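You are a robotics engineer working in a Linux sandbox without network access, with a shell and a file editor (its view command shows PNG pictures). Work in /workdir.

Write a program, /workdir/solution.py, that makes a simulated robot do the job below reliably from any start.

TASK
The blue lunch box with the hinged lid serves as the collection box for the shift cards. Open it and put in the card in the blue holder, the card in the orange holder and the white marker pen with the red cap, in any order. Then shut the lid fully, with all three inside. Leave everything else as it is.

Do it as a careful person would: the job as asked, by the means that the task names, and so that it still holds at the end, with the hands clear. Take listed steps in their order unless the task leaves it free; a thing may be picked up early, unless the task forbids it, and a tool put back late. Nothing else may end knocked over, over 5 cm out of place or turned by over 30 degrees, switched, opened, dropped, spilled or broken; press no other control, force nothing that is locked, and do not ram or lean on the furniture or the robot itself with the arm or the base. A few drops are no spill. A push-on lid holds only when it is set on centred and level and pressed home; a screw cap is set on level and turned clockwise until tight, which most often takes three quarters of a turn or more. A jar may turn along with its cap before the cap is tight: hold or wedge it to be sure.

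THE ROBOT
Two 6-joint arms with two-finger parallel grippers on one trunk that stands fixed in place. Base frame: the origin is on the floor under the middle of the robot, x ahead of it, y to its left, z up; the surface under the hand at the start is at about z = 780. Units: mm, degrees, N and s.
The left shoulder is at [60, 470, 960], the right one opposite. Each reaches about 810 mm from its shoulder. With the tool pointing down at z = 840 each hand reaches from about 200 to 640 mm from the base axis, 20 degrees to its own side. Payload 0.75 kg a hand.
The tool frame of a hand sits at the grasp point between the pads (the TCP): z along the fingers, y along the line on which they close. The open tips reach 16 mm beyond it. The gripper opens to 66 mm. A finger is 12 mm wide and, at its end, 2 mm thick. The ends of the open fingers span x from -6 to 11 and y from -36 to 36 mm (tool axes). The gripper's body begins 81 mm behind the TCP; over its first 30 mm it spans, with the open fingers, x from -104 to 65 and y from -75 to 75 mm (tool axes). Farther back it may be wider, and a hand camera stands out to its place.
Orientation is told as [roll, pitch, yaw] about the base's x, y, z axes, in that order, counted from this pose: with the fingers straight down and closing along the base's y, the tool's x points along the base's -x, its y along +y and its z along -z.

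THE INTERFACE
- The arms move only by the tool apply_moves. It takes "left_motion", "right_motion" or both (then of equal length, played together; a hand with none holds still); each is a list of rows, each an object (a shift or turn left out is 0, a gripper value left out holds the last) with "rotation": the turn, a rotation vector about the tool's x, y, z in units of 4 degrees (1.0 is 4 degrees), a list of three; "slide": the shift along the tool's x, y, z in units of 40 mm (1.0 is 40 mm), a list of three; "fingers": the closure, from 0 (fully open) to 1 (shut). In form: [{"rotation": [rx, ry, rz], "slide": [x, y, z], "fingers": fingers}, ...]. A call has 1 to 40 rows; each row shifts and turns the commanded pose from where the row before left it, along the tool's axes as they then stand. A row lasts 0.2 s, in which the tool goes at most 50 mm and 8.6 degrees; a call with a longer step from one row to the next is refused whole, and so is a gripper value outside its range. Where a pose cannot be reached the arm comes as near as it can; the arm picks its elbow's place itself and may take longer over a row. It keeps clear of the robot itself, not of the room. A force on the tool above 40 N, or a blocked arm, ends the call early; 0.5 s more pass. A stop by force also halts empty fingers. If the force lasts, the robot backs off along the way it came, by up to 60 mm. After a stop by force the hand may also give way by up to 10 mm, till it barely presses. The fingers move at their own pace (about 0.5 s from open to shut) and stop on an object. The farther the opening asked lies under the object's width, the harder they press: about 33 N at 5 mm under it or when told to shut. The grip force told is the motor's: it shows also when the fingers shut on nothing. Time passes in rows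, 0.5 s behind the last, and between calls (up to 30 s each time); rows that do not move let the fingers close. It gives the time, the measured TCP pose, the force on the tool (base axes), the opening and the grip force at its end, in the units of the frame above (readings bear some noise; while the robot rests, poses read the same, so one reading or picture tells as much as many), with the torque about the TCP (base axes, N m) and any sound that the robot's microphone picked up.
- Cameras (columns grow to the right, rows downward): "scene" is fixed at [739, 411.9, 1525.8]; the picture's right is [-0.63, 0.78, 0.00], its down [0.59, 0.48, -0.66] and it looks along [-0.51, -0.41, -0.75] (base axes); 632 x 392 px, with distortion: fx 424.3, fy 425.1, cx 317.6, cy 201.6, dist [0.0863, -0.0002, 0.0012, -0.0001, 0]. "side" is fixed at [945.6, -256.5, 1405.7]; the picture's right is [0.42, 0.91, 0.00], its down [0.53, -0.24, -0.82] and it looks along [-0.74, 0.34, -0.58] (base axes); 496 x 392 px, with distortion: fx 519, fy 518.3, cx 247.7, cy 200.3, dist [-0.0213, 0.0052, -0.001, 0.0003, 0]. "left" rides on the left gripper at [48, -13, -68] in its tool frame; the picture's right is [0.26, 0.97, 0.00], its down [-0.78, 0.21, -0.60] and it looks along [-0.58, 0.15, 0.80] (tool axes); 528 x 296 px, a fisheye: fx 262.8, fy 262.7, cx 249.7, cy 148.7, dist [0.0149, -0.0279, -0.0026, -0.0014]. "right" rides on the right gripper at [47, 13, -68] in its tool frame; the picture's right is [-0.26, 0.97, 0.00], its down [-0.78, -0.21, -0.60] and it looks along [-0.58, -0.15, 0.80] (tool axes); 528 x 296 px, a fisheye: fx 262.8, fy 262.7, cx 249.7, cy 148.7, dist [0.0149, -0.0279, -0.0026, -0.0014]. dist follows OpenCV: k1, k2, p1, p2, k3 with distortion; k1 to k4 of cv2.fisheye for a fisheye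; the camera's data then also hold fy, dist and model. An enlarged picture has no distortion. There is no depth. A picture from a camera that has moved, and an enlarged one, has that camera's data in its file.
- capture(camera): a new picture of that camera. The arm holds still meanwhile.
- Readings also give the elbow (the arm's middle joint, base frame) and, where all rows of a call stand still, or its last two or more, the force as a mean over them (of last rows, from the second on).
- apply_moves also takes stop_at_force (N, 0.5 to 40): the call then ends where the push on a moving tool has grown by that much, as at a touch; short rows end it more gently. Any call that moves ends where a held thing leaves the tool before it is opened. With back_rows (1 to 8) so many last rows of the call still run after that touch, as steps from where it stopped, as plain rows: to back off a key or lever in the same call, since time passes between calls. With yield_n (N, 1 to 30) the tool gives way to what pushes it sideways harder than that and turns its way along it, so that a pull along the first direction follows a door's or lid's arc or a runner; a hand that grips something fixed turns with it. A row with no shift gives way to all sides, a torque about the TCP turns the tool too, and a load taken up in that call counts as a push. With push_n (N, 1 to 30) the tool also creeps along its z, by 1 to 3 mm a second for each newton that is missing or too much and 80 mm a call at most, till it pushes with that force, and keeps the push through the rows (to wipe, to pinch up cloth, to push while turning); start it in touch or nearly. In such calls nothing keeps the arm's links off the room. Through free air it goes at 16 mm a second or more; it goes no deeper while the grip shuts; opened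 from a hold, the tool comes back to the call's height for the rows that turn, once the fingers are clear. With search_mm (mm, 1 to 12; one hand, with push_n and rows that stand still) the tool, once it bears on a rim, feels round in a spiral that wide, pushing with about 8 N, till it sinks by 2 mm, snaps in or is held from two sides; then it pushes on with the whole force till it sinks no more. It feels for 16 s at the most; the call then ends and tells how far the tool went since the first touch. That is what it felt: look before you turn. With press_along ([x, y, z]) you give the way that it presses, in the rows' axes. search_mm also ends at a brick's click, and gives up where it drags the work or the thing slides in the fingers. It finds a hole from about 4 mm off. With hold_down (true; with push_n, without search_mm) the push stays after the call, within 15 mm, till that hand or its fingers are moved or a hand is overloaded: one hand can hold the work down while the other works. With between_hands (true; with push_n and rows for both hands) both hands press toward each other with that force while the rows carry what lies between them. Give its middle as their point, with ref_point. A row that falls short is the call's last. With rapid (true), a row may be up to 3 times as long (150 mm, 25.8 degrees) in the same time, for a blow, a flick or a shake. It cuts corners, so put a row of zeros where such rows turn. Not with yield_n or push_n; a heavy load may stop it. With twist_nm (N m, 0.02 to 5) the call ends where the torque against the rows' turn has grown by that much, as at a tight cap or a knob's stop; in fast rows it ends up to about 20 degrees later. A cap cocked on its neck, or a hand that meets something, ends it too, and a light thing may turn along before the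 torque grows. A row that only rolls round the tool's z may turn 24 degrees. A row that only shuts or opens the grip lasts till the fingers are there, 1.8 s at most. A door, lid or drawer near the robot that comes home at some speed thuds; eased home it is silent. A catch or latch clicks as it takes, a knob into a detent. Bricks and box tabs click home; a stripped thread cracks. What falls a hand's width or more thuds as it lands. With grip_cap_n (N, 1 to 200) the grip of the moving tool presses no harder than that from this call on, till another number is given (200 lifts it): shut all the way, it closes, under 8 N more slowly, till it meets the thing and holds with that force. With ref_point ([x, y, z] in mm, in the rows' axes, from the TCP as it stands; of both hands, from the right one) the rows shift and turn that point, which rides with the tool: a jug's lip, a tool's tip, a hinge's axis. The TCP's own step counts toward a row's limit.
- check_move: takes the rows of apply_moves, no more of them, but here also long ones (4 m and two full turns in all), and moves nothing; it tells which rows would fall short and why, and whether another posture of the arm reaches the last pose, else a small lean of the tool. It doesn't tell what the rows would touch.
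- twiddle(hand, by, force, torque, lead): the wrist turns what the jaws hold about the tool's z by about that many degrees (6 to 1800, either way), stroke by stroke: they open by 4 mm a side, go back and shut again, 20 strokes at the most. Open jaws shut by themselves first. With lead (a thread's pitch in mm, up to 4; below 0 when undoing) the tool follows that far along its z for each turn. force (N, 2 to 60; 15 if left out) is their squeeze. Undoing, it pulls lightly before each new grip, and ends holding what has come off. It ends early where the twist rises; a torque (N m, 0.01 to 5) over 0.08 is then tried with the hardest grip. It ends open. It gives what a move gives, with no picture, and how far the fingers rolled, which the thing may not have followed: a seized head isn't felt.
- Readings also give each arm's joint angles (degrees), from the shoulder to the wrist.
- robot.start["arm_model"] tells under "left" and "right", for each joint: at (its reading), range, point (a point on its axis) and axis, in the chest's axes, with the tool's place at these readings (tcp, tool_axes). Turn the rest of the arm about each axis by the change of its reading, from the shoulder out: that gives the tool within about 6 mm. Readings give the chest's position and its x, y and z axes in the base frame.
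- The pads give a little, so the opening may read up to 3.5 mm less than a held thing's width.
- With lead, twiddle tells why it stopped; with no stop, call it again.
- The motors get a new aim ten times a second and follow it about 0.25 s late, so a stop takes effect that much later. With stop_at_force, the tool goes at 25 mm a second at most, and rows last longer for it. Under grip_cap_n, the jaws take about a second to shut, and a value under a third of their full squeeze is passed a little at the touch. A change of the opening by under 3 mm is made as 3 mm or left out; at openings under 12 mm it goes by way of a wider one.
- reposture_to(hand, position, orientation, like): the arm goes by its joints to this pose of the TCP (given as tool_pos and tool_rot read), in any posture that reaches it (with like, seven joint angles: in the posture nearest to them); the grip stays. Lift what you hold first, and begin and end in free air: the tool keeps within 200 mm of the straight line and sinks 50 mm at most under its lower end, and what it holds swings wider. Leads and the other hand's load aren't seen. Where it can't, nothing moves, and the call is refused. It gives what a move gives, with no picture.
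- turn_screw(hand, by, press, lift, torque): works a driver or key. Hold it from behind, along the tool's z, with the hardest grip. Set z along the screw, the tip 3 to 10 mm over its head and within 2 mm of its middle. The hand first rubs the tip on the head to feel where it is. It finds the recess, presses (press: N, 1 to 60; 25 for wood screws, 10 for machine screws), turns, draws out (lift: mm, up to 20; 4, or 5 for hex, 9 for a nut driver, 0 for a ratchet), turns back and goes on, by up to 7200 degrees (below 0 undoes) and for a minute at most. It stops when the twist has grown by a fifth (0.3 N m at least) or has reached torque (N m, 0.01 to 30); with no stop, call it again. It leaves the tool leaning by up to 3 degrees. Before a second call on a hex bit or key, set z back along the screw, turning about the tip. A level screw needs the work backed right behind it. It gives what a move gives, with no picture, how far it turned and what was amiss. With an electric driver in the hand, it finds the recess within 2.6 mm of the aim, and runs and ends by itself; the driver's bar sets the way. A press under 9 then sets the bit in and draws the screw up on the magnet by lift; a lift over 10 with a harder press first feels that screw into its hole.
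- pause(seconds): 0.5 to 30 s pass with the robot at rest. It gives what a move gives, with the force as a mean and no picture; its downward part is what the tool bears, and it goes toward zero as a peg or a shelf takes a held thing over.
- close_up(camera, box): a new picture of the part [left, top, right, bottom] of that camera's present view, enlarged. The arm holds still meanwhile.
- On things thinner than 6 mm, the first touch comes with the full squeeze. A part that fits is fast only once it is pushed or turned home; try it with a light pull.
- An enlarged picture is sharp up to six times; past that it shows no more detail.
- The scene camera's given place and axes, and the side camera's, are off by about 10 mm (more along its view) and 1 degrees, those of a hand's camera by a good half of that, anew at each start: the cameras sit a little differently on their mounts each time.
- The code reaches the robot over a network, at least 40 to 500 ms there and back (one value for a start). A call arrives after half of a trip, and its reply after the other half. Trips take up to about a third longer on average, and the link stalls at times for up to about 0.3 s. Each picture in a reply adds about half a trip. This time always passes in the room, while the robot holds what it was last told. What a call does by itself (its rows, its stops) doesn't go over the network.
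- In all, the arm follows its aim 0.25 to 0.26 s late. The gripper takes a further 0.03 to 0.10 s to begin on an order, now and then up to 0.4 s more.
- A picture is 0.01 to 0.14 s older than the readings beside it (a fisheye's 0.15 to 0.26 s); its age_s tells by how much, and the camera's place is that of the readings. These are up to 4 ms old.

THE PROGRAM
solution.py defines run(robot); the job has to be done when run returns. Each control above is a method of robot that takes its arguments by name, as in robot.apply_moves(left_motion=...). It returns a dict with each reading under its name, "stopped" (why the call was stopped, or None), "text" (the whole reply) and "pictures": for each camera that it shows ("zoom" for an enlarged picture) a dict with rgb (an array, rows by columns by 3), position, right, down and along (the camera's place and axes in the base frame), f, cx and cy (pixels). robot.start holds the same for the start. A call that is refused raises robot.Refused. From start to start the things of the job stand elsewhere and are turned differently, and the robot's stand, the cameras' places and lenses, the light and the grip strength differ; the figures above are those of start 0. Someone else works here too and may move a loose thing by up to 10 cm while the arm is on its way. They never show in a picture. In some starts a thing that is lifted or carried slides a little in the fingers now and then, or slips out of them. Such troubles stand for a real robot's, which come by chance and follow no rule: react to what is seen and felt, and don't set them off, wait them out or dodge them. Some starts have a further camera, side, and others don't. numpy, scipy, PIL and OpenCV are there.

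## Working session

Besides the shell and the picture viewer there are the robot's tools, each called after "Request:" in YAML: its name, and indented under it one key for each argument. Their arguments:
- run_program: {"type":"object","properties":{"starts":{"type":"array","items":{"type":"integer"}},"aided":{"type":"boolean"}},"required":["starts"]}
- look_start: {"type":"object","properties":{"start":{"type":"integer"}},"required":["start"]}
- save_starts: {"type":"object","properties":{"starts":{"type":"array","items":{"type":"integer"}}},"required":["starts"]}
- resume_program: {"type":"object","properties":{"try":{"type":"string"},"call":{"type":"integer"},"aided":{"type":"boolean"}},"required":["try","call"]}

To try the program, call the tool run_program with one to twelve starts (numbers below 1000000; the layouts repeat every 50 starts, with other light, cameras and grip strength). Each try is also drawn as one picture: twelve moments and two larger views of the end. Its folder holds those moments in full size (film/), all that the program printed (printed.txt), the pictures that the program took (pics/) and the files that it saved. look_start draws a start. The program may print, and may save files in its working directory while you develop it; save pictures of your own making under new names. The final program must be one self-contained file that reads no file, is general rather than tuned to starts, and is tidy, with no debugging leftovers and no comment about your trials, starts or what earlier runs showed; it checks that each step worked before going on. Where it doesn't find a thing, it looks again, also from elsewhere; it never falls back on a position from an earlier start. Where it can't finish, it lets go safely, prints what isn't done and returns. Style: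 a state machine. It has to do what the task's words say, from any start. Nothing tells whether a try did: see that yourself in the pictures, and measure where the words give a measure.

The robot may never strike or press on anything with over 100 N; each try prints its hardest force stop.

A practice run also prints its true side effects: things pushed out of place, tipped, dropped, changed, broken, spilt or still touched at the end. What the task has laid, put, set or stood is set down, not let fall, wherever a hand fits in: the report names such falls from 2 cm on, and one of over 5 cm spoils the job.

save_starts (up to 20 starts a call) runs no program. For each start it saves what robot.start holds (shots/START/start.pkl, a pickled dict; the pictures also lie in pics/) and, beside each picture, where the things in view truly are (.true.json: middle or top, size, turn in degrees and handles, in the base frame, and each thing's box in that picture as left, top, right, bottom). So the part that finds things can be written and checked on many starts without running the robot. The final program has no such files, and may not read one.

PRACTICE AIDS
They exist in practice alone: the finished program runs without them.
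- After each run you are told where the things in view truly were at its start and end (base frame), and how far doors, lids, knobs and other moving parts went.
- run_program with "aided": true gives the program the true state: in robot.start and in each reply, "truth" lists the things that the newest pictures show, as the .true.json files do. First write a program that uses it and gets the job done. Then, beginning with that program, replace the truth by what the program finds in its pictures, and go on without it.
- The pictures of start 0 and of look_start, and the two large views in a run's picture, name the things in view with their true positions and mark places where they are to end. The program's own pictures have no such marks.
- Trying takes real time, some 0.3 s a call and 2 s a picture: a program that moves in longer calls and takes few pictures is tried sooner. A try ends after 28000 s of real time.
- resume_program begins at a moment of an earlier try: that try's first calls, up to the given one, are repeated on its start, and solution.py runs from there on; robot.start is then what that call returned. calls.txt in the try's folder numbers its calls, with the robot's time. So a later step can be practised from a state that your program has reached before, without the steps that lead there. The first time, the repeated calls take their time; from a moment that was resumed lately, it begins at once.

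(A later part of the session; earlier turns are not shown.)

```bash
cd /workdir && wc -l src/*.py dev/debug.py && cat src/p1_geometry.py src/p2_vision.py
```

```text
  126 src/p1_geometry.py
  167 src/p2_vision.py
  234 src/p3_shapes.py
  149 src/p4_room.py
  360 src/p5_plans.py
  185 src/p6_arm.py
  510 src/p7_job.py
   93 dev/debug.py
 1824 total
"""Put both shift cards and the marker pen into the lunch box, then shut it.

The fixed cameras give the layout, a planner picks arm and hand poses that are in reach
and clear of the room, and the hand cameras give the last millimetres before each contact.
Units are mm and degrees; poses are (position, rotation matrix) in the base frame.
"""
import copy
import itertools
from collections import Counter, namedtuple

import cv2
import numpy as np
from scipy.spatial import cKDTree
from scipy.spatial.transform import Rotation

TABLE = 780.0
X, Y, Z = np.eye(3)
HANDS = ('left', 'right')
SIDE = {'left': 1, 'right': -1}
DOWN = np.diag([-1.0, 1.0, -1.0])


# ---------------------------------------------------------------- geometry

def turn(axis, degrees):
    """Rotation matrices about a coordinate axis (0, 1 or 2), for one angle or many."""
    angle = np.radians(np.asarray(degrees, float))
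    i, j = (axis + 1) % 3, (axis + 2) % 3
    matrix = np.zeros(angle.shape + (3, 3))
    matrix[..., axis, axis] = 1
    matrix[..., i, i] = matrix[..., j, j] = np.cos(angle)
    matrix[..., j, i] = np.sin(angle)
    matrix[..., i, j] = -np.sin(angle)
    return matrix


def from_rotvec(degrees):
    return Rotation.from_rotvec(degrees, degrees=True).as_matrix()


def to_rotvec(matrix):
    return Rotation.from_matrix(matrix).as_rotvec(degrees=True)


def wrap(degrees, period=360.0):
    return (degrees + period / 2) % period - period / 2


def norm(vectors):
    return np.linalg.norm(vectors, axis=-1)


def unit(vectors):
    return vectors / norm(vectors)[..., None]


def steps_to(start, end, count):
    """count evenly spaced values after start, the last of them being end."""
    return np.linspace(start, end, max(int(np.ceil(count)), 1) + 1)[1:]


def on_table(place, points):
    """Points of a thing that stands on the table at place = (x, y, yaw), in the base frame."""
    return np.asarray(points, float) @ turn(2, place[2]).T + [place[0], place[1], TABLE]


def in_place(place, points):
    """The reverse of on_table."""
    return (np.asarray(points, float) - [place[0], place[1], TABLE]) @ turn(2, place[2])


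def cuboid(xs, ys, zs):
    return np.array(list(itertools.product(xs, ys, zs)), float)


def rounded_ring(half_x, half_y, radius, z):
    angles = np.radians([quarter * 90 + step for quarter in range(4) for step in range(0, 91, 15)])
    corners = np.repeat([[1, 1], [-1, 1], [-1, -1], [1, -1]], 7, axis=0) * [half_x - radius, half_y - radius]
    xy = corners + radius * np.column_stack([np.cos(angles), np.sin(angles)])
    return np.column_stack([xy, np.full(len(xy), z)])


def rod(axis, ends, radius, centre):
    """A cylinder along a coordinate axis; centre holds the two other coordinates."""
    angles = np.radians(np.arange(0, 360, 22.5))
    disc = np.asarray(centre) + radius * np.column_stack([np.cos(angles), np.sin(angles)])
    return np.vstack([np.insert(disc, axis, end, axis=1) for end in ends])


# ---------------------------------------------------------------- arm kinematics

UPPER_ARM, FOREARM, HAND = np.hypot(300.0, 60.0), 300.0, 199.8
ELBOW_BEND = np.degrees(np.arctan2(60.0, 300.0))
JOINT_LOW = np.array([-170, -100, 20, -170, -100, -170.0])
JOINT_HIGH = np.array([170, 68, 170, 170, 122, 170.0])


def shoulder(hand):
    return np.array([60.0, 470.0 * SIDE[hand], 960.0])


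def forward(hand, joints):
    """TCP position, tool axes, elbow and wrist for one set of six joint angles or many."""
    q, side = np.moveaxis(np.asarray(joints, float), -1, 0), SIDE[hand]
    waist = turn(2, -side * q[0])
    elbow = shoulder(hand) + UPPER_ARM * (waist @ turn(1, q[1] + ELBOW_BEND))[..., 2]
    forearm = waist @ turn(1, q[1] + q[2])
    wrist = elbow + FOREARM * forearm[..., 2]
    axes = forearm @ turn(2, -side * q[3]) @ turn(1, q[4]) @ turn(2, -side * q[5])
    return wrist + HAND * axes[..., 2], axes, elbow, wrist


def inverse(hand, position, axes):
    """Joint angles, elbow up, for one pose or many; an arm that falls short comes out straight."""
    side = SIDE[hand]
    wrist = position - HAND * axes[..., 2] - shoulder(hand)
    x, y, z = np.moveaxis(wrist, -1, 0)
    cosine = (norm(wrist) ** 2 - UPPER_ARM ** 2 - FOREARM ** 2) / (2 * UPPER_ARM * FOREARM)
    bend = np.arccos(np.clip(cosine, -1, 1))
    lean = np.arctan2(np.hypot(x, y), z) - np.arctan2(FOREARM * np.sin(bend), UPPER_ARM + FOREARM * np.cos(bend))
    heading, lean, bend = np.degrees([np.arctan2(y, x), lean, bend])
    rest = np.swapaxes(turn(2, heading) @ turn(1, lean + bend), -1, -2) @ axes
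    roll = np.degrees(np.arctan2(rest[..., 1, 2], rest[..., 0, 2]))
    pitch = np.degrees(np.arccos(np.clip(rest[..., 2, 2], -1, 1)))
    spin = np.degrees(np.arctan2(rest[..., 2, 1], -rest[..., 2, 0]))
    return np.stack([-side * heading, lean - ELBOW_BEND, bend + ELBOW_BEND, -side * roll, pitch, -side * spin], -1)


# ---------------------------------------------------------------- pictures

TABLE_COLOUR = np.array([78.0, 155.0, 122.0])


def ramp(values, low, high):
    return np.clip((values - low) / (high - low), 0, 1)


def sample(image, pixels):
    """Image values at an array of pixel positions; zero outside the picture."""
    grid = np.nan_to_num(pixels, nan=-9).clip(-9, 9999).astype(np.float32).reshape(-1, pixels.shape[-2], 2)
    values = cv2.remap(image, grid, None, cv2.INTER_LINEAR, borderMode=cv2.BORDER_CONSTANT)
    return values.reshape(pixels.shape[:-1] + image.shape[2:])


def colour_maps(rgb):
    """How much each pixel looks like each colour, with the bench mat as the white balance."""
    image = cv2.GaussianBlur(rgb.astype(np.float32), (0, 0), 0.6) + 1
    r, g, b = np.moveaxis(image, -1, 0)
    mat = (g - r > 0.25 * g) & (g - b > 0.06 * g) & (g > 60)
    if mat.mean() > 0.02:
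        seen = np.median(image[mat], axis=0)
        brightness = np.percentile(g[mat], 70) / seen[1]
        image *= TABLE_COLOUR / seen / brightness
    top, bottom = image.max(-1), image.min(-1)
    hue = (g - b) / np.maximum(r - b, 1)
    maps = {
        'table': ramp((g - r) / (g + 10), 0.16, 0.3) * ramp((g - b) / (g + 10), 0.02, 0.1),
        'blue': ramp((b - g) / (b + 15), 0.12, 0.2) * ramp(b - r, 15, 35),
        'orange': ramp((r - b) / r, 0.1, 0.25) * ramp(hue, 0.15, 0.3) * ramp(hue, 1.1, 0.85) * ramp(r, 110, 150),
        'red': ramp((r - np.maximum(g, b)) / r, 0.08, 0.2) * ramp(r, 50, 80) * ramp(hue, 0.35, 0.2),
        'white': ramp(bottom, 95, 150) * ramp((top - bottom) / top, 0.32, 0.2),
        'dark': ramp(top, 125, 95) * ramp(top - bottom, 38, 24),
        'darkness': -top / 100,
        'blueness': (b - g) / 80,
        'paleness': (r + b - 2 * g) / 110,
        'redness': (r - g) / 110,
        'whiteness': bottom / 130,
        'anything': np.ones_like(top),
    }
    maps['not blue'] = 1 - maps['blue']
    maps['pen'] = np.maximum(maps['red'], ramp(bottom, 70, 110) * (1 - maps['table']) * (1 - maps['blue']))
    return {name: values.astype(np.float32) for name, values in maps.items()}


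class View:
    """A picture with its camera's lens and place.

    `doubt` is how far that place may be off: in tilt about `pivot`, and in height.
    """

    def __init__(self, picture):
        self.rgb = picture['rgb']
        self.maps = colour_maps(self.rgb)
        self.position = np.array(picture['position'], float)
        axes = np.column_stack([picture['right'], picture['down'], picture['along']])
        self.axes = Rotation.from_matrix(axes).as_matrix()
        self.focal = np.array([picture['f'], picture.get('fy', picture['f'])])
        self.centre = np.array([picture['cx'], picture['cy']])
        self.fisheye = picture.get('model') == 'fisheye'
        self.distortion = np.pad(np.array(picture.get('dist', []), float), (0, 5))[:5]
        self.seen = np.ones(self.rgb.shape[:2], np.float32)
        self.pivot, self.doubt = self.position, (0.7, 12.0)

    def move(self, rotation, pivot, shift):
        self.position = pivot + rotation @ (self.position - pivot) + shift
        self.pivot = pivot + rotation @ (self.pivot - pivot) + shift
        self.axes = rotation @ self.axes

    def shows(self, colour, points):
        return sample(self.maps[colour] * self.seen, self.project(points))

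    def project(self, points):
        x, y, z = np.moveaxis((points - self.position) @ self.axes, -1, 0)
        k = self.distortion
        if self.fisheye:
            radius = np.hypot(x, y) + 1e-9
            angle = np.arctan2(radius, z)
            scale = angle * np.polyval([k[3], k[2], k[1], k[0], 1], angle ** 2) / radius
            flat, valid = np.stack([x * scale, y * scale], -1), angle < 1.15
        else:
            x, y = x / z, y / z
            square = x * x + y * y
            scale = np.polyval([k[4], k[1], k[0], 1], square)
            flat = np.stack([x * scale + 2 * k[2] * x * y + k[3] * (square + 2 * x * x),
                             y * scale + 2 * k[3] * x * y + k[2] * (square + 2 * y * y)], -1)
            valid = (z > 0) & (square < 1.5)
        return np.where(valid[..., None], flat * self.focal + self.centre, np.nan)

    def flatten(self, points, towards):
        """Distortion-free image coordinates for a camera that faces a given point."""
        along = unit(towards - self.position)
        right = unit(np.cross(self.axes[:, 1], along))
        local = (points - self.position) @ np.column_stack([right, np.cross(along, right), along])
        return (1000 * local[:, :2] / np.maximum(local[:, 2:], 1)).astype(np.float32)

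    def cast(self, points, level):
        """Where the rays through these points meet a level plane."""
        rays = points - self.position
        return self.position + rays * (level - self.position[2]) / np.minimum(rays[:, 2:], -20)

    def hide(self, parts, margin=2):
        """Marks the image of these convex parts as telling nothing about what lies behind them."""
        for part in parts:
            hull = cv2.convexHull(self.flatten(part, part.mean(0)), returnPoints=False).ravel()
            rim = np.linspace(part[hull], part[np.roll(hull, -1)], 8, axis=1).reshape(-1, 3)
            pixels = self.project(rim)
            pixels = pixels[np.isfinite(pixels[:, 0])].round().astype(np.int32)
            if len(pixels) > 2:
                cv2.fillPoly(self.seen, [pixels], 0)
                cv2.polylines(self.seen, [pixels], True, 0, 2 * margin)

    def outline(self, parts, spacing):
        """Points on the outline of a union of convex parts, and the outline's direction there."""
        towards = np.vstack(parts).mean(0)
        flats = [self.flatten(part, towards) for part in parts]
        hulls = [cv2.convexHull(flat, returnPoints=False).ravel() for flat in flats]
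        points, directions = [], []
        for index, (part, hull) in enumerate(zip(parts, hulls)):
            starts, steps = part[hull], part[np.roll(hull, -1)] - part[hull]
            lengths = norm(np.roll(flats[index][hull], -1, 0) - flats[index][hull])
            ends = np.cumsum(lengths)
            marks = np.arange(0, ends[-1], 1000 * spacing / norm(towards - self.position))
            edge = np.searchsorted(ends, marks, side='right')
            rim = starts[edge] + steps[edge] * (1 - (ends[edge] - marks) / lengths[edge])[:, None]
            flat_rim, free = self.flatten(rim, towards), np.ones(len(rim), bool)
            for other in range(len(parts)):
                if other != index:
                    corners = flats[other][hulls[other]]
                    sides, offsets = np.roll(corners, -1, 0) - corners, flat_rim[:, None] - corners
                    free &= (sides[:, 0] * offsets[..., 1] - sides[:, 1] * offsets[..., 0] < 0).any(1)
            points.append(rim[free])
            directions.append(unit(steps[edge])[free])
        return np.vstack(points), np.vstack(directions)

    def edges(self, points, directions, reach, contrast, inside, outside):
        """The nearest edge across the outline at each point: place, outward normal and strength."""
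        pixels = self.project(points)
        tangents = unit(self.project(points + 0.2 * directions) - pixels)
        normals = np.column_stack([tangents[:, 1], -tangents[:, 0]])
        offsets = np.arange(-reach - 4, reach + 4.1, 0.5)
        lines = pixels[:, None] + offsets[:, None] * normals[:, None]
        profile, seen = sample(contrast, lines), sample(self.seen, lines)
        drop = profile[:, 6:-10] - profile[:, 10:-6]
        inner, outer = sample(inside, lines) * seen, sample(outside, lines) * seen
        fitting = np.maximum(inner[:, :-16], inner[:, 4:-12]) * np.maximum(outer[:, 16:], outer[:, 12:-4])
        score = drop * fitting * np.exp(-0.7 * (offsets[8:-8] / reach) ** 2)
        rows, best = np.arange(len(points)), score[:, 1:-1].argmax(1) + 1
        before, peak, after = drop[rows, best - 1], drop[rows, best], drop[rows, best + 1]
        shift = np.clip(0.25 * (after - before) / np.maximum(2 * peak - before - after, 1e-4), -0.7, 0.7)
        found = pixels + (offsets[8:-8][best] + shift)[:, None] * normals
        return np.nan_to_num(found), np.nan_to_num(normals), ramp(peak * fitting[rows, best], 0.06, 0.2)


def least_squares(residuals, start, weights, spread, scale):
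    """Robust Gauss-Newton steps on pixel residuals; spread is each unknown's prior deviation from zero."""
    x = np.array(start, float)
    for _ in range(4):
        error = np.nan_to_num(residuals(x), nan=1e3)
        slopes = np.nan_to_num(np.column_stack([(residuals(x + step) - error) / 0.01 for step in 0.01 * np.eye(len(x))]))
        trust = 0.3 * weights / (1 + (error / scale) ** 2) ** 2 / max(scale, 1)
        normal = slopes.T @ (slopes * trust[:, None]) + np.diag(1 / np.square(spread))
        x -= np.linalg.solve(normal, slopes.T @ (trust * error) + x / np.square(spread))
    return x, np.nan_to_num(residuals(x), nan=1e3), np.sqrt(np.diag(np.linalg.inv(normal)))
```

```bash
cd /workdir && cat src/p3_shapes.py
```

```text
# ---------------------------------------------------------------- shapes and finding them

class Shape:
    """What a thing looks like, in its own frame (origin on the table under its middle).

    patches: (colour, convex part), painted in order, for the coarse search.
    contours: (convex parts, contrast map, inner colour, outer colour), for the edge fit.
    """

    def __init__(self, patches, contours, level, period):
        self.patches, self.contours, self.level, self.period = patches, contours, level, period

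    def parts(self, place):
        return [on_table(place, part) for _, part in self.patches]


def card_shape(colour, contrast):
    holder, label = cuboid((-43, 43), (-27, 27), (0.4, 5.6)), cuboid((-36, 36), (-20, 20), (6,))
    return Shape([(colour, holder), ('white', label)],
                 [([holder], contrast, colour, 'table'), ([label], 'whiteness', 'white', colour)], 5, 180)


def pen_shape():
    barrel, cap = rod(0, (-67.5, 21), 8.2, (0, 8.6)), rod(0, (21, 66.5), 9, (0, 9))
    return Shape([('white', barrel), ('red', cap)], [([barrel, cap], 'paleness', 'pen', 'table')], 9, 360)


# The box's own x axis points to the side with the lip.
HINGE = np.array([-71.0, 0.0, 44.0])
LID_OPEN = 105.0
LIP, LIP_RADIUS = np.array([71.5, 0.0, 51.0]), 3.5
BOX_FLOOR, BOX_RIM, BOX_TOP = 4.0, 43.0, 67.0


def with_lid(points, angle):
    """Points on the shut lid, after it has swung up by this angle."""
    return (np.asarray(points, float) - HINGE) @ turn(1, -angle).T + HINGE


def box_shape(lid_angle):
    body = np.vstack([rounded_ring(63, 99, 23, 0), rounded_ring(69, 105, 25, BOX_RIM)])
    lid = np.vstack([rounded_ring(69, 105, 25, 44), rounded_ring(66.5, 102.5, 24, 63.5), rounded_ring(60, 96, 22, BOX_TOP)])
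    lip = rod(1, (-33, 33), LIP_RADIUS, LIP[::2])
    parts = [body, with_lid(lid, lid_angle), with_lid(lip, lid_angle)]
    return Shape([('blue', part) for part in parts], [(parts, 'blueness', 'blue', 'not blue')], 35, 360 if lid_angle else 180)


ITEMS = {'blue card': card_shape('blue', 'blueness'), 'orange card': card_shape('orange', 'redness'), 'pen': pen_shape()}
SHUT_BOX, OPEN_BOX = box_shape(0), box_shape(LID_OPEN)
SIZE = {'blue card': (86, 54, 6), 'orange card': (86, 54, 6), 'pen': (135, 18, 18), 'box': (142, 210, BOX_TOP)}
HALF = {name: np.array(size[:2]) / 2 for name, size in SIZE.items()}


def plane_grid(centre, radius, cell, level):
    steps = np.arange(-(radius // cell), radius // cell + 1) * cell
    x, y = np.meshgrid(centre[0] + steps, centre[1] + steps)
    return np.dstack([x, y, np.full(x.shape, TABLE + level)])


def search(view, shape, centre, radius, yaws=None, surround='table', cell=3.0):
    """The score (0 to 1) and place of the best match of a shape within a radius of a point."""
    yaws = np.arange(0, shape.period, 7.5) if yaws is None else yaws
    outlines = [[view.cast(part, TABLE + shape.level)[:, :2] - centre[:2] for part in shape.parts([*centre[:2], yaw])]
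                for yaw in yaws]
    half = int(min(max(np.abs(np.vstack(outline)).max() for outline in outlines), 330) / cell) + 7
    grid = plane_grid(centre, radius + half * cell, cell, shape.level)
    pixels = view.project(grid)
    known = sample(view.seen * (1 - view.maps['dark']), pixels)
    colours = list(dict.fromkeys(colour for colour, _ in shape.patches))
    evidence = [sample(view.maps[colour], pixels) * known + 0.3 * (1 - known) for colour in colours]
    if len(colours) > 1:
        evidence[0] = cv2.dilate(evidence[0], np.ones((2, 2)))
    around = sample(view.maps[surround], pixels) * known + 0.6 * (1 - known)
    within = norm(grid[half:-half, half:-half, :2] - centre[:2]) <= radius
    best = (0.0, np.array([*centre[:2], yaws[0]]))
    for yaw, outline in zip(yaws, outlines):
        template = np.zeros((2 * half + 1, 2 * half + 1), np.uint8)
        for (colour, _), corners in zip(shape.patches, outline):
            hull = cv2.convexHull(np.round(16 * (corners / cell + half)).astype(np.int32))
            cv2.fillConvexPoly(template, hull, colours.index(colour) + 1, shift=4)
        distance = cv2.distanceTransform((template == 0).astype(np.uint8), cv2.DIST_L2, 3) * cell
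        masks = [template == index + 1 for index in range(len(colours))] + [(distance > 2) & (distance < 13)]
        score = within.astype(np.float32)
        for image, mask in zip(evidence + [around], masks):
            score *= cv2.matchTemplate(image, np.float32(mask / max(mask.sum(), 1)), cv2.TM_CCORR)
        row, column = np.unravel_index(score.argmax(), score.shape)
        if score[row, column] > best[0]:
            best = (float(score[row, column]), np.array([*grid[row + half, column + half, :2], yaw]))
    return best


class Fit:
    """A shape fitted to its edges in a view, together with the view's own error in height and tilt.

    The camera truly stands `lift` higher than told and is turned by `tilt` about its pivot.
    `support` is the share of the visible outline that lies on an edge in the picture.
    """

    def __init__(self, view, shape, place, slack=14.0, doubt=(40, 40, 20)):
        self.view, self.guess = copy.copy(view), np.array(place, float)
        spread = np.array([*doubt, view.doubt[0], view.doubt[0], view.doubt[1]])
        per_mm = view.focal[0] / norm(on_table(place, [0, 0, shape.level]) - view.position)
        reach = max(slack * per_mm, 5)
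        x = np.zeros(6)
        for reach in np.maximum(reach * np.array([1, 1, 0.6, 0.35, 0.2, 0.1]), 2.5).round():
            points, found, normals, weights = self.match(shape, x, reach, max(3.0, 1.5 / per_mm))
            x, error, self.deviation = least_squares(
                lambda x: ((view.project(self.as_seen(x, points)) - found) * normals).sum(1), x, weights, spread, reach / 3)
        self.place, self.tilt, self.lift = self.guess + x[:3], from_rotvec([x[3], x[4], 0]), x[5]
        self.x = x
        visible = sample(view.seen, view.project(self.as_seen(x, points)))
        self.support = float(np.mean(weights * (np.abs(error) < 1 + 0.7 * per_mm)) / max(visible.mean(), 0.4))

    def as_seen(self, x, points):
        """Where the thing's own points appear to lie, to the uncorrected camera."""
        offsets = on_table(self.guess + x[:3], points) - x[5] * Z - self.view.pivot
        return self.view.pivot + offsets @ from_rotvec([x[3], x[4], 0])

    def match(self, shape, x, reach, spacing):
        origin, *axes = self.as_seen(x, np.vstack([np.zeros(3), np.eye(3)]))
        matches = []
        for parts, *maps in shape.contours:
            points, directions = self.view.outline([self.as_seen(x, part) for part in parts], spacing)
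            edges = self.view.edges(points, directions, reach, *(self.view.maps[name] for name in maps))
            matches.append(((points - origin) @ (np.array(axes) - origin).T, *edges))
        return [np.concatenate(column) for column in zip(*matches)]


def find(view, shape, centre, radius, yaws=None):
    """The shape's Fit within a radius of a point, or None if the view doesn't show it there."""
    is_box = shape in (SHUT_BOX, OPEN_BOX)
    if is_box:
        _, centre = search(view, shape, centre, radius, np.arange(0, shape.period, 15) if yaws is None else yaws, cell=6)
        radius, yaws = 24, centre[2] + np.arange(-12, 13, 4)
    score, place = search(view, shape, centre, radius, yaws, cell=4 if is_box else 3)
    if score < 0.22:
        return None
    fit = Fit(view, shape, place)
    fit.score = score
    return fit


def find_gauge(views):
    """The score and the place of the height gauge: a dark base with a white anvil, and a head over it."""
    marks = [('dark', rounded_ring(70, 80, 20, 30)[::2] - 20 * Y), ('dark', rounded_ring(48, 48, 48, 30)[::3]),
             ('white', rounded_ring(22, 22, 22, 31)[::3]), ('dark', cuboid((-32, 0, 32), (-5, 15), (180, 250)))]
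    grid = plane_grid((680, -100), 320, 8, 0).reshape(-1, 1, 3)
    score = sum(sample((view.maps[colour] - 0.5) * view.seen, view.project(grid + points)).mean(1)
                for view in views for colour, points in marks)
    return score.max(), grid[score.argmax(), 0] * [1, 1, 0]


def front_evidence(fit):
    """Above zero if the lip is on the fitted box's +x side and the hinges on its -x side."""
    view = fit.view
    shade = np.log(cv2.GaussianBlur(view.rgb[..., 2].astype(np.float32), (0, 0), 0.6) + 10)
    usable = (1 - view.maps['dark']) * (1 - view.maps['white']) * (1 - view.maps['red']) * view.seen

    def step(side, depth, heights, lighter, darker):
        """How much lighter one stretch of a long wall is than its neighbour, on both halves of the wall."""
        steps = []
        for half in (1, -1):
            stretches = [cuboid([side * depth], half * np.linspace(*span, 6), heights) for span in (lighter, darker)]
            pixels = view.project(fit.as_seen(fit.x, np.array(stretches)))
            if sample(usable, pixels).mean(1).min() > 0.7:
                steps.append(np.subtract(*sample(shade, pixels).mean(1)))
        return np.clip(np.mean(steps), -0.3, 0.3) if steps else 0.0

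    def lip_like(side):
        lip = step(side, 73, (51, 52.5, 54), (10, 28), (42, 60))
        plate = step(side, 70.5, (30, 33, 36), (28, 35), (12, 22))
        hinge = step(side, 72.5, (41, 43, 45), (43, 60), (28, 34))
        return lip + plate - hinge

    return lip_like(1) - lip_like(-1)


# ---------------------------------------------------------------- the hand and its camera

OPEN_WIDTH = 66.0
TIP = np.array([4.2, 0.0, 16.0])


def finger_corners(side, width, back):
    """The four corners of a finger's section, `back` mm behind its tip, in tool axes."""
    outer = width / 2 + 0.3 + min(0.46 * back, 27.5)
    inner = width / 2 + 0.08 * back
    return cuboid((-0.9 - min(0.34 * back, 25), 9.3 + min(0.22 * back, 20)), (side * inner, side * outer), (16 - back,))


def finger_parts(width):
    return [np.vstack([finger_corners(side, width, back) for back in backs])
            for side in (1, -1) for backs in ((0, 30), (30, 58))]


def finger_edges():
    """The straight edges of the open fingers that the hand camera sees: points and directions."""
    points, directions = [], []
    for side in (1, -1):
        near, far = np.array([9.3, side * 33.16, 16]), np.array([-0.95, side * 33.0, 16])
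        ridge, pad = np.array([0.198, side * 0.451, -1]), np.array([-0.331, side * 0.083, -1])
        for start, end, count in ((near + 24 * ridge, near + ridge, 14),
                                  (0.8 * near + 0.2 * far, 0.2 * near + 0.8 * far, 6),
                                  (far + 1.5 * pad, far + 30 * pad, 14)):
            points.append(np.linspace(start, end, count))
            directions.append(np.tile(-side * unit(end - start), (count, 1)))
    return np.vstack(points), np.vstack(directions)


def calibrate_mount(view):
    """Corrects a hand camera's place (given in tool axes) by the open fingers that it shows.

    Returns the share of the fingers' edges that was found.
    """
    points, directions = finger_edges()
    pixels, dark = view.project(points), view.maps['dark']
    tangents = unit(view.project(points + 0.2 * directions) - pixels)
    across = 5 * np.column_stack([tangents[:, 1], -tangents[:, 0]])
    shifts = cuboid(np.arange(-18, 19, 2), np.arange(-16, 17, 2), np.arange(-24, 25, 3))
    pixels = view.project(points[::2] - shifts[:, None])
    scores = (sample(dark, pixels - across[::2]) * (1 - sample(dark, pixels + across[::2]))).mean(1)
    x = np.concatenate([shifts[scores.argmax()], np.zeros(3)])

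    def as_seen(x):
        return (points - view.position - x[:3]) @ from_rotvec(x[3:]) + view.position

    for reach in (12, 7, 4, 3):
        found, normals, weights = view.edges(as_seen(x), directions, reach, view.maps['darkness'], dark, 1 - dark)
        x, error, _ = least_squares(lambda x: ((view.project(as_seen(x)) - found) * normals).sum(1),
                                    x, weights, np.array([5, 5, 7, 0.5, 0.5, 0.5]), reach / 3)
    view.position, view.axes = view.position + x[:3], from_rotvec(x[3:]) @ view.axes
    return float(np.mean(weights * (np.abs(error) < 1.5)))
```

```bash
cd /workdir && cat src/p4_room.py
```

```text
# ---------------------------------------------------------------- the room, and what a pose costs in it

HOPELESS = 50.0
CLUTTER = 25.0
PARK = {hand: np.array([170.0, 260.0 * SIDE[hand], 1060.0]) for hand in HANDS}
PALM = np.vstack([cuboid((-30, 36), np.linspace(-75, 75, 7), (-68, -96)),
                  cuboid((-104, -67), (-25, 25), (-85, -130)),
                  cuboid((65,), (-35, 0, 35), (-68, -92))])
NO_POINTS = np.zeros((0, 3))
BENCH, BENCH_RADIUS = np.array([480.0, 40.0]), 460


def finger_points(width):
    return np.vstack([finger_corners(side, width, back) for side in (1, -1) for back in (0, 14, 28, 42, 58)])


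def within(place, half, points):
    return (np.abs(in_place(place, points)[..., :2]) < half).all(-1)


def footprint(name, place):
    return on_table(place, cuboid(*np.linspace(-HALF[name], HALF[name], 15).T, (0,)))


def penalty(value, good, bad):
    """0 where a value is good, 1 where it is bad, and rising steeply beyond."""
    return np.maximum((value - good) / (bad - good), 0) ** 3


class Block:
    """An obstacle: a cuboid with rounded upright edges or, if hollow, the wall around such a cuboid.

    `gaps` holds a good and a bad distance from it.
    """

    def __init__(self, place, xs, ys, zs, gaps, corner=0.0, lid_angle=0.0, hollow=False):
        self.centre = on_table(place, with_lid(np.mean([xs, ys, zs], axis=1), lid_angle)).astype(np.float32)
        self.axes = (turn(2, place[2]) @ turn(1, -lid_angle)).astype(np.float32)
        self.half = np.ptp([xs, ys, zs], axis=1) / 2
        self.gaps, self.corner, self.hollow = gaps, corner, hollow

    def cost(self, points, radii=0.0):
        x, y, z = (np.abs((points - self.centre) @ axis) - float(half) for axis, half in zip(self.axes.T, self.half))
        side = self.outside(x + self.corner, y + self.corner) - self.corner
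        gap = self.outside(-side if self.hollow else side, z)
        return penalty((gap - radii).min(-1), *self.gaps)

    def hides(self, eyes, points):
        """Whether the lines of sight cross this block, taken as a flat plate."""
        eyes, points = (eyes - self.centre) @ self.axes, (points - self.centre) @ self.axes
        share = eyes[..., 2] / (eyes[..., 2] - points[..., 2] + 1e-6)
        crossing = eyes + share[..., None] * (points - eyes)
        return (share > 0) & (share < 1) & (np.abs(crossing[..., :2]) < self.half[:2] + 15).all(-1)

    @staticmethod
    def outside(a, b):
        """The signed distance from the quadrant a <= 0, b <= 0."""
        return np.sqrt(np.maximum(a, 0) ** 2 + np.maximum(b, 0) ** 2) + np.minimum(np.maximum(a, b), 0)


def body_block(box, gaps=(14, 2)):
    return Block(box, (-70, 70), (-105, 105), (-50, BOX_RIM), gaps, corner=25)


def wall_block(box):
    return Block(box, (-62, 62), (-98, 98), (-50, BOX_RIM), (16, 1), corner=24, hollow=True)


def lid_block(box, angle, gaps=(20, 4)):
    return Block(box, (-70, 73), (-105, 105), (44, BOX_TOP), gaps, corner=25, lid_angle=angle)


def posture_cost(joints):
    slack = np.minimum(joints - JOINT_LOW, JOINT_HIGH - joints)
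    limits = penalty(slack, np.array([10, 5, 44, 12, 12, 12]), np.array([2, 0.5, 23, 3, 3, 3])).sum(-1)
    return np.where(slack.min(-1) < 0, HOPELESS, limits + penalty(joints[..., 4], 30, 12))


def pose_cost(hand, position, axes, blocks, points, margin=0.0):
    """How awkward or tight each of many poses is: 0 is easy, 1 is barely possible.

    `points` are those of the fingers and of what they hold, in tool axes.
    """
    size = np.broadcast_shapes(position.shape[:-1], axes.shape[:-2])
    position, axes = np.broadcast_to(position, size + (3,)).reshape(-1, 3), np.broadcast_to(axes, size + (3, 3)).reshape(-1, 3, 3)
    joints = inverse(hand, position, axes)
    cost = posture_cost(joints)
    local = np.vstack([PALM, points])
    radii = np.concatenate([np.zeros(len(local)), np.full(9, 36)]).astype(np.float32) + np.float32(margin)
    reachable = np.flatnonzero(cost < 8)
    for rows in np.array_split(reachable, len(reachable) // 2000 + 1):
        _, _, elbow, wrist = forward(hand, joints[rows])
        links = [np.linspace(position[rows] - 125 * axes[rows, :, 2], wrist, 3, axis=1), np.linspace(wrist, elbow, 7, axis=1)[:, 1:]]
        body = np.concatenate([position[rows, None] + local @ np.swapaxes(axes[rows], 1, 2), *links], 1).astype(np.float32)
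        cost[rows] += penalty(body[:, :len(PALM), 2].min(1) - TABLE, CLUTTER + 12, CLUTTER - 4)
        cost[rows] += sum(block.cost(body, radii) for block in blocks)
    cost[cost >= 8] = HOPELESS
    return cost.reshape(size)


class Scene:
    """What is known of the bench. Places are (x, y, yaw)."""

    def __init__(self):
        self.box = None
        self.lid_open = False
        self.gauge = None
        self.loose = {}
        self.stowed = {}
        self.covered = NO_POINTS

    def loading(self, box):
        """The same scene with the box standing open at a given place."""
        scene = copy.copy(self)
        scene.box, scene.lid_open = box, True
        return scene

    def fixtures(self, hand):
        """The robot's own plate, the parked other hand and the height gauge."""
        blocks = [Block((0, 0, 0), (-300, 188), (-620, 620), (-100, 55), (20, 3)),
                  Block(PARK[hand] * [1, -1, 0], (-90, 110), (-200, 200) + SIDE[hand] * np.array([-115, -115]), (255, 620), (40, 5))]
        if self.gauge is not None:
            blocks += [Block(self.gauge, (-90, 90), (-135, 75), (-50, 31), (18, 0)),
                       Block(self.gauge, (-42, 42), (-110, 36), (150, 315), (50, 15)),
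                       Block(self.gauge, (-15, 15), (-110, 10), (0, 150), (45, 12))]
        return blocks

    def blocks(self, hand):
        return self.fixtures(hand) + [body_block(self.box), lid_block(self.box, LID_OPEN * self.lid_open)]

    def box_shape(self):
        return OPEN_BOX if self.lid_open else SHUT_BOX

    def map_bench(self, views):
        """Notes the points where no view shows bare bench, other than at the box and the loose things."""
        grid = plane_grid(BENCH, BENCH_RADIUS, 5, 0)
        masks = [cv2.medianBlur(np.uint8(view.shows('table', grid) < 0.4), 3) for view in views]
        covered = grid[np.all([cv2.dilate(mask, np.ones((3, 3))) for mask in masks], axis=0)]
        covered = covered[~within(self.box, HALF['box'] + 30, covered)]
        for name, place in self.loose.items():
            covered = covered[~within(place, HALF[name] + 18, covered)]
        self.covered = covered

    def obstacles(self, but=()):
        """Points of all that lies on the bench, but for some named things."""
        places = {name: place for name, place in {**self.loose, 'box': self.box}.items() if name not in but}
        return np.vstack([self.covered] + [footprint(name, place) for name, place in places.items()])
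```

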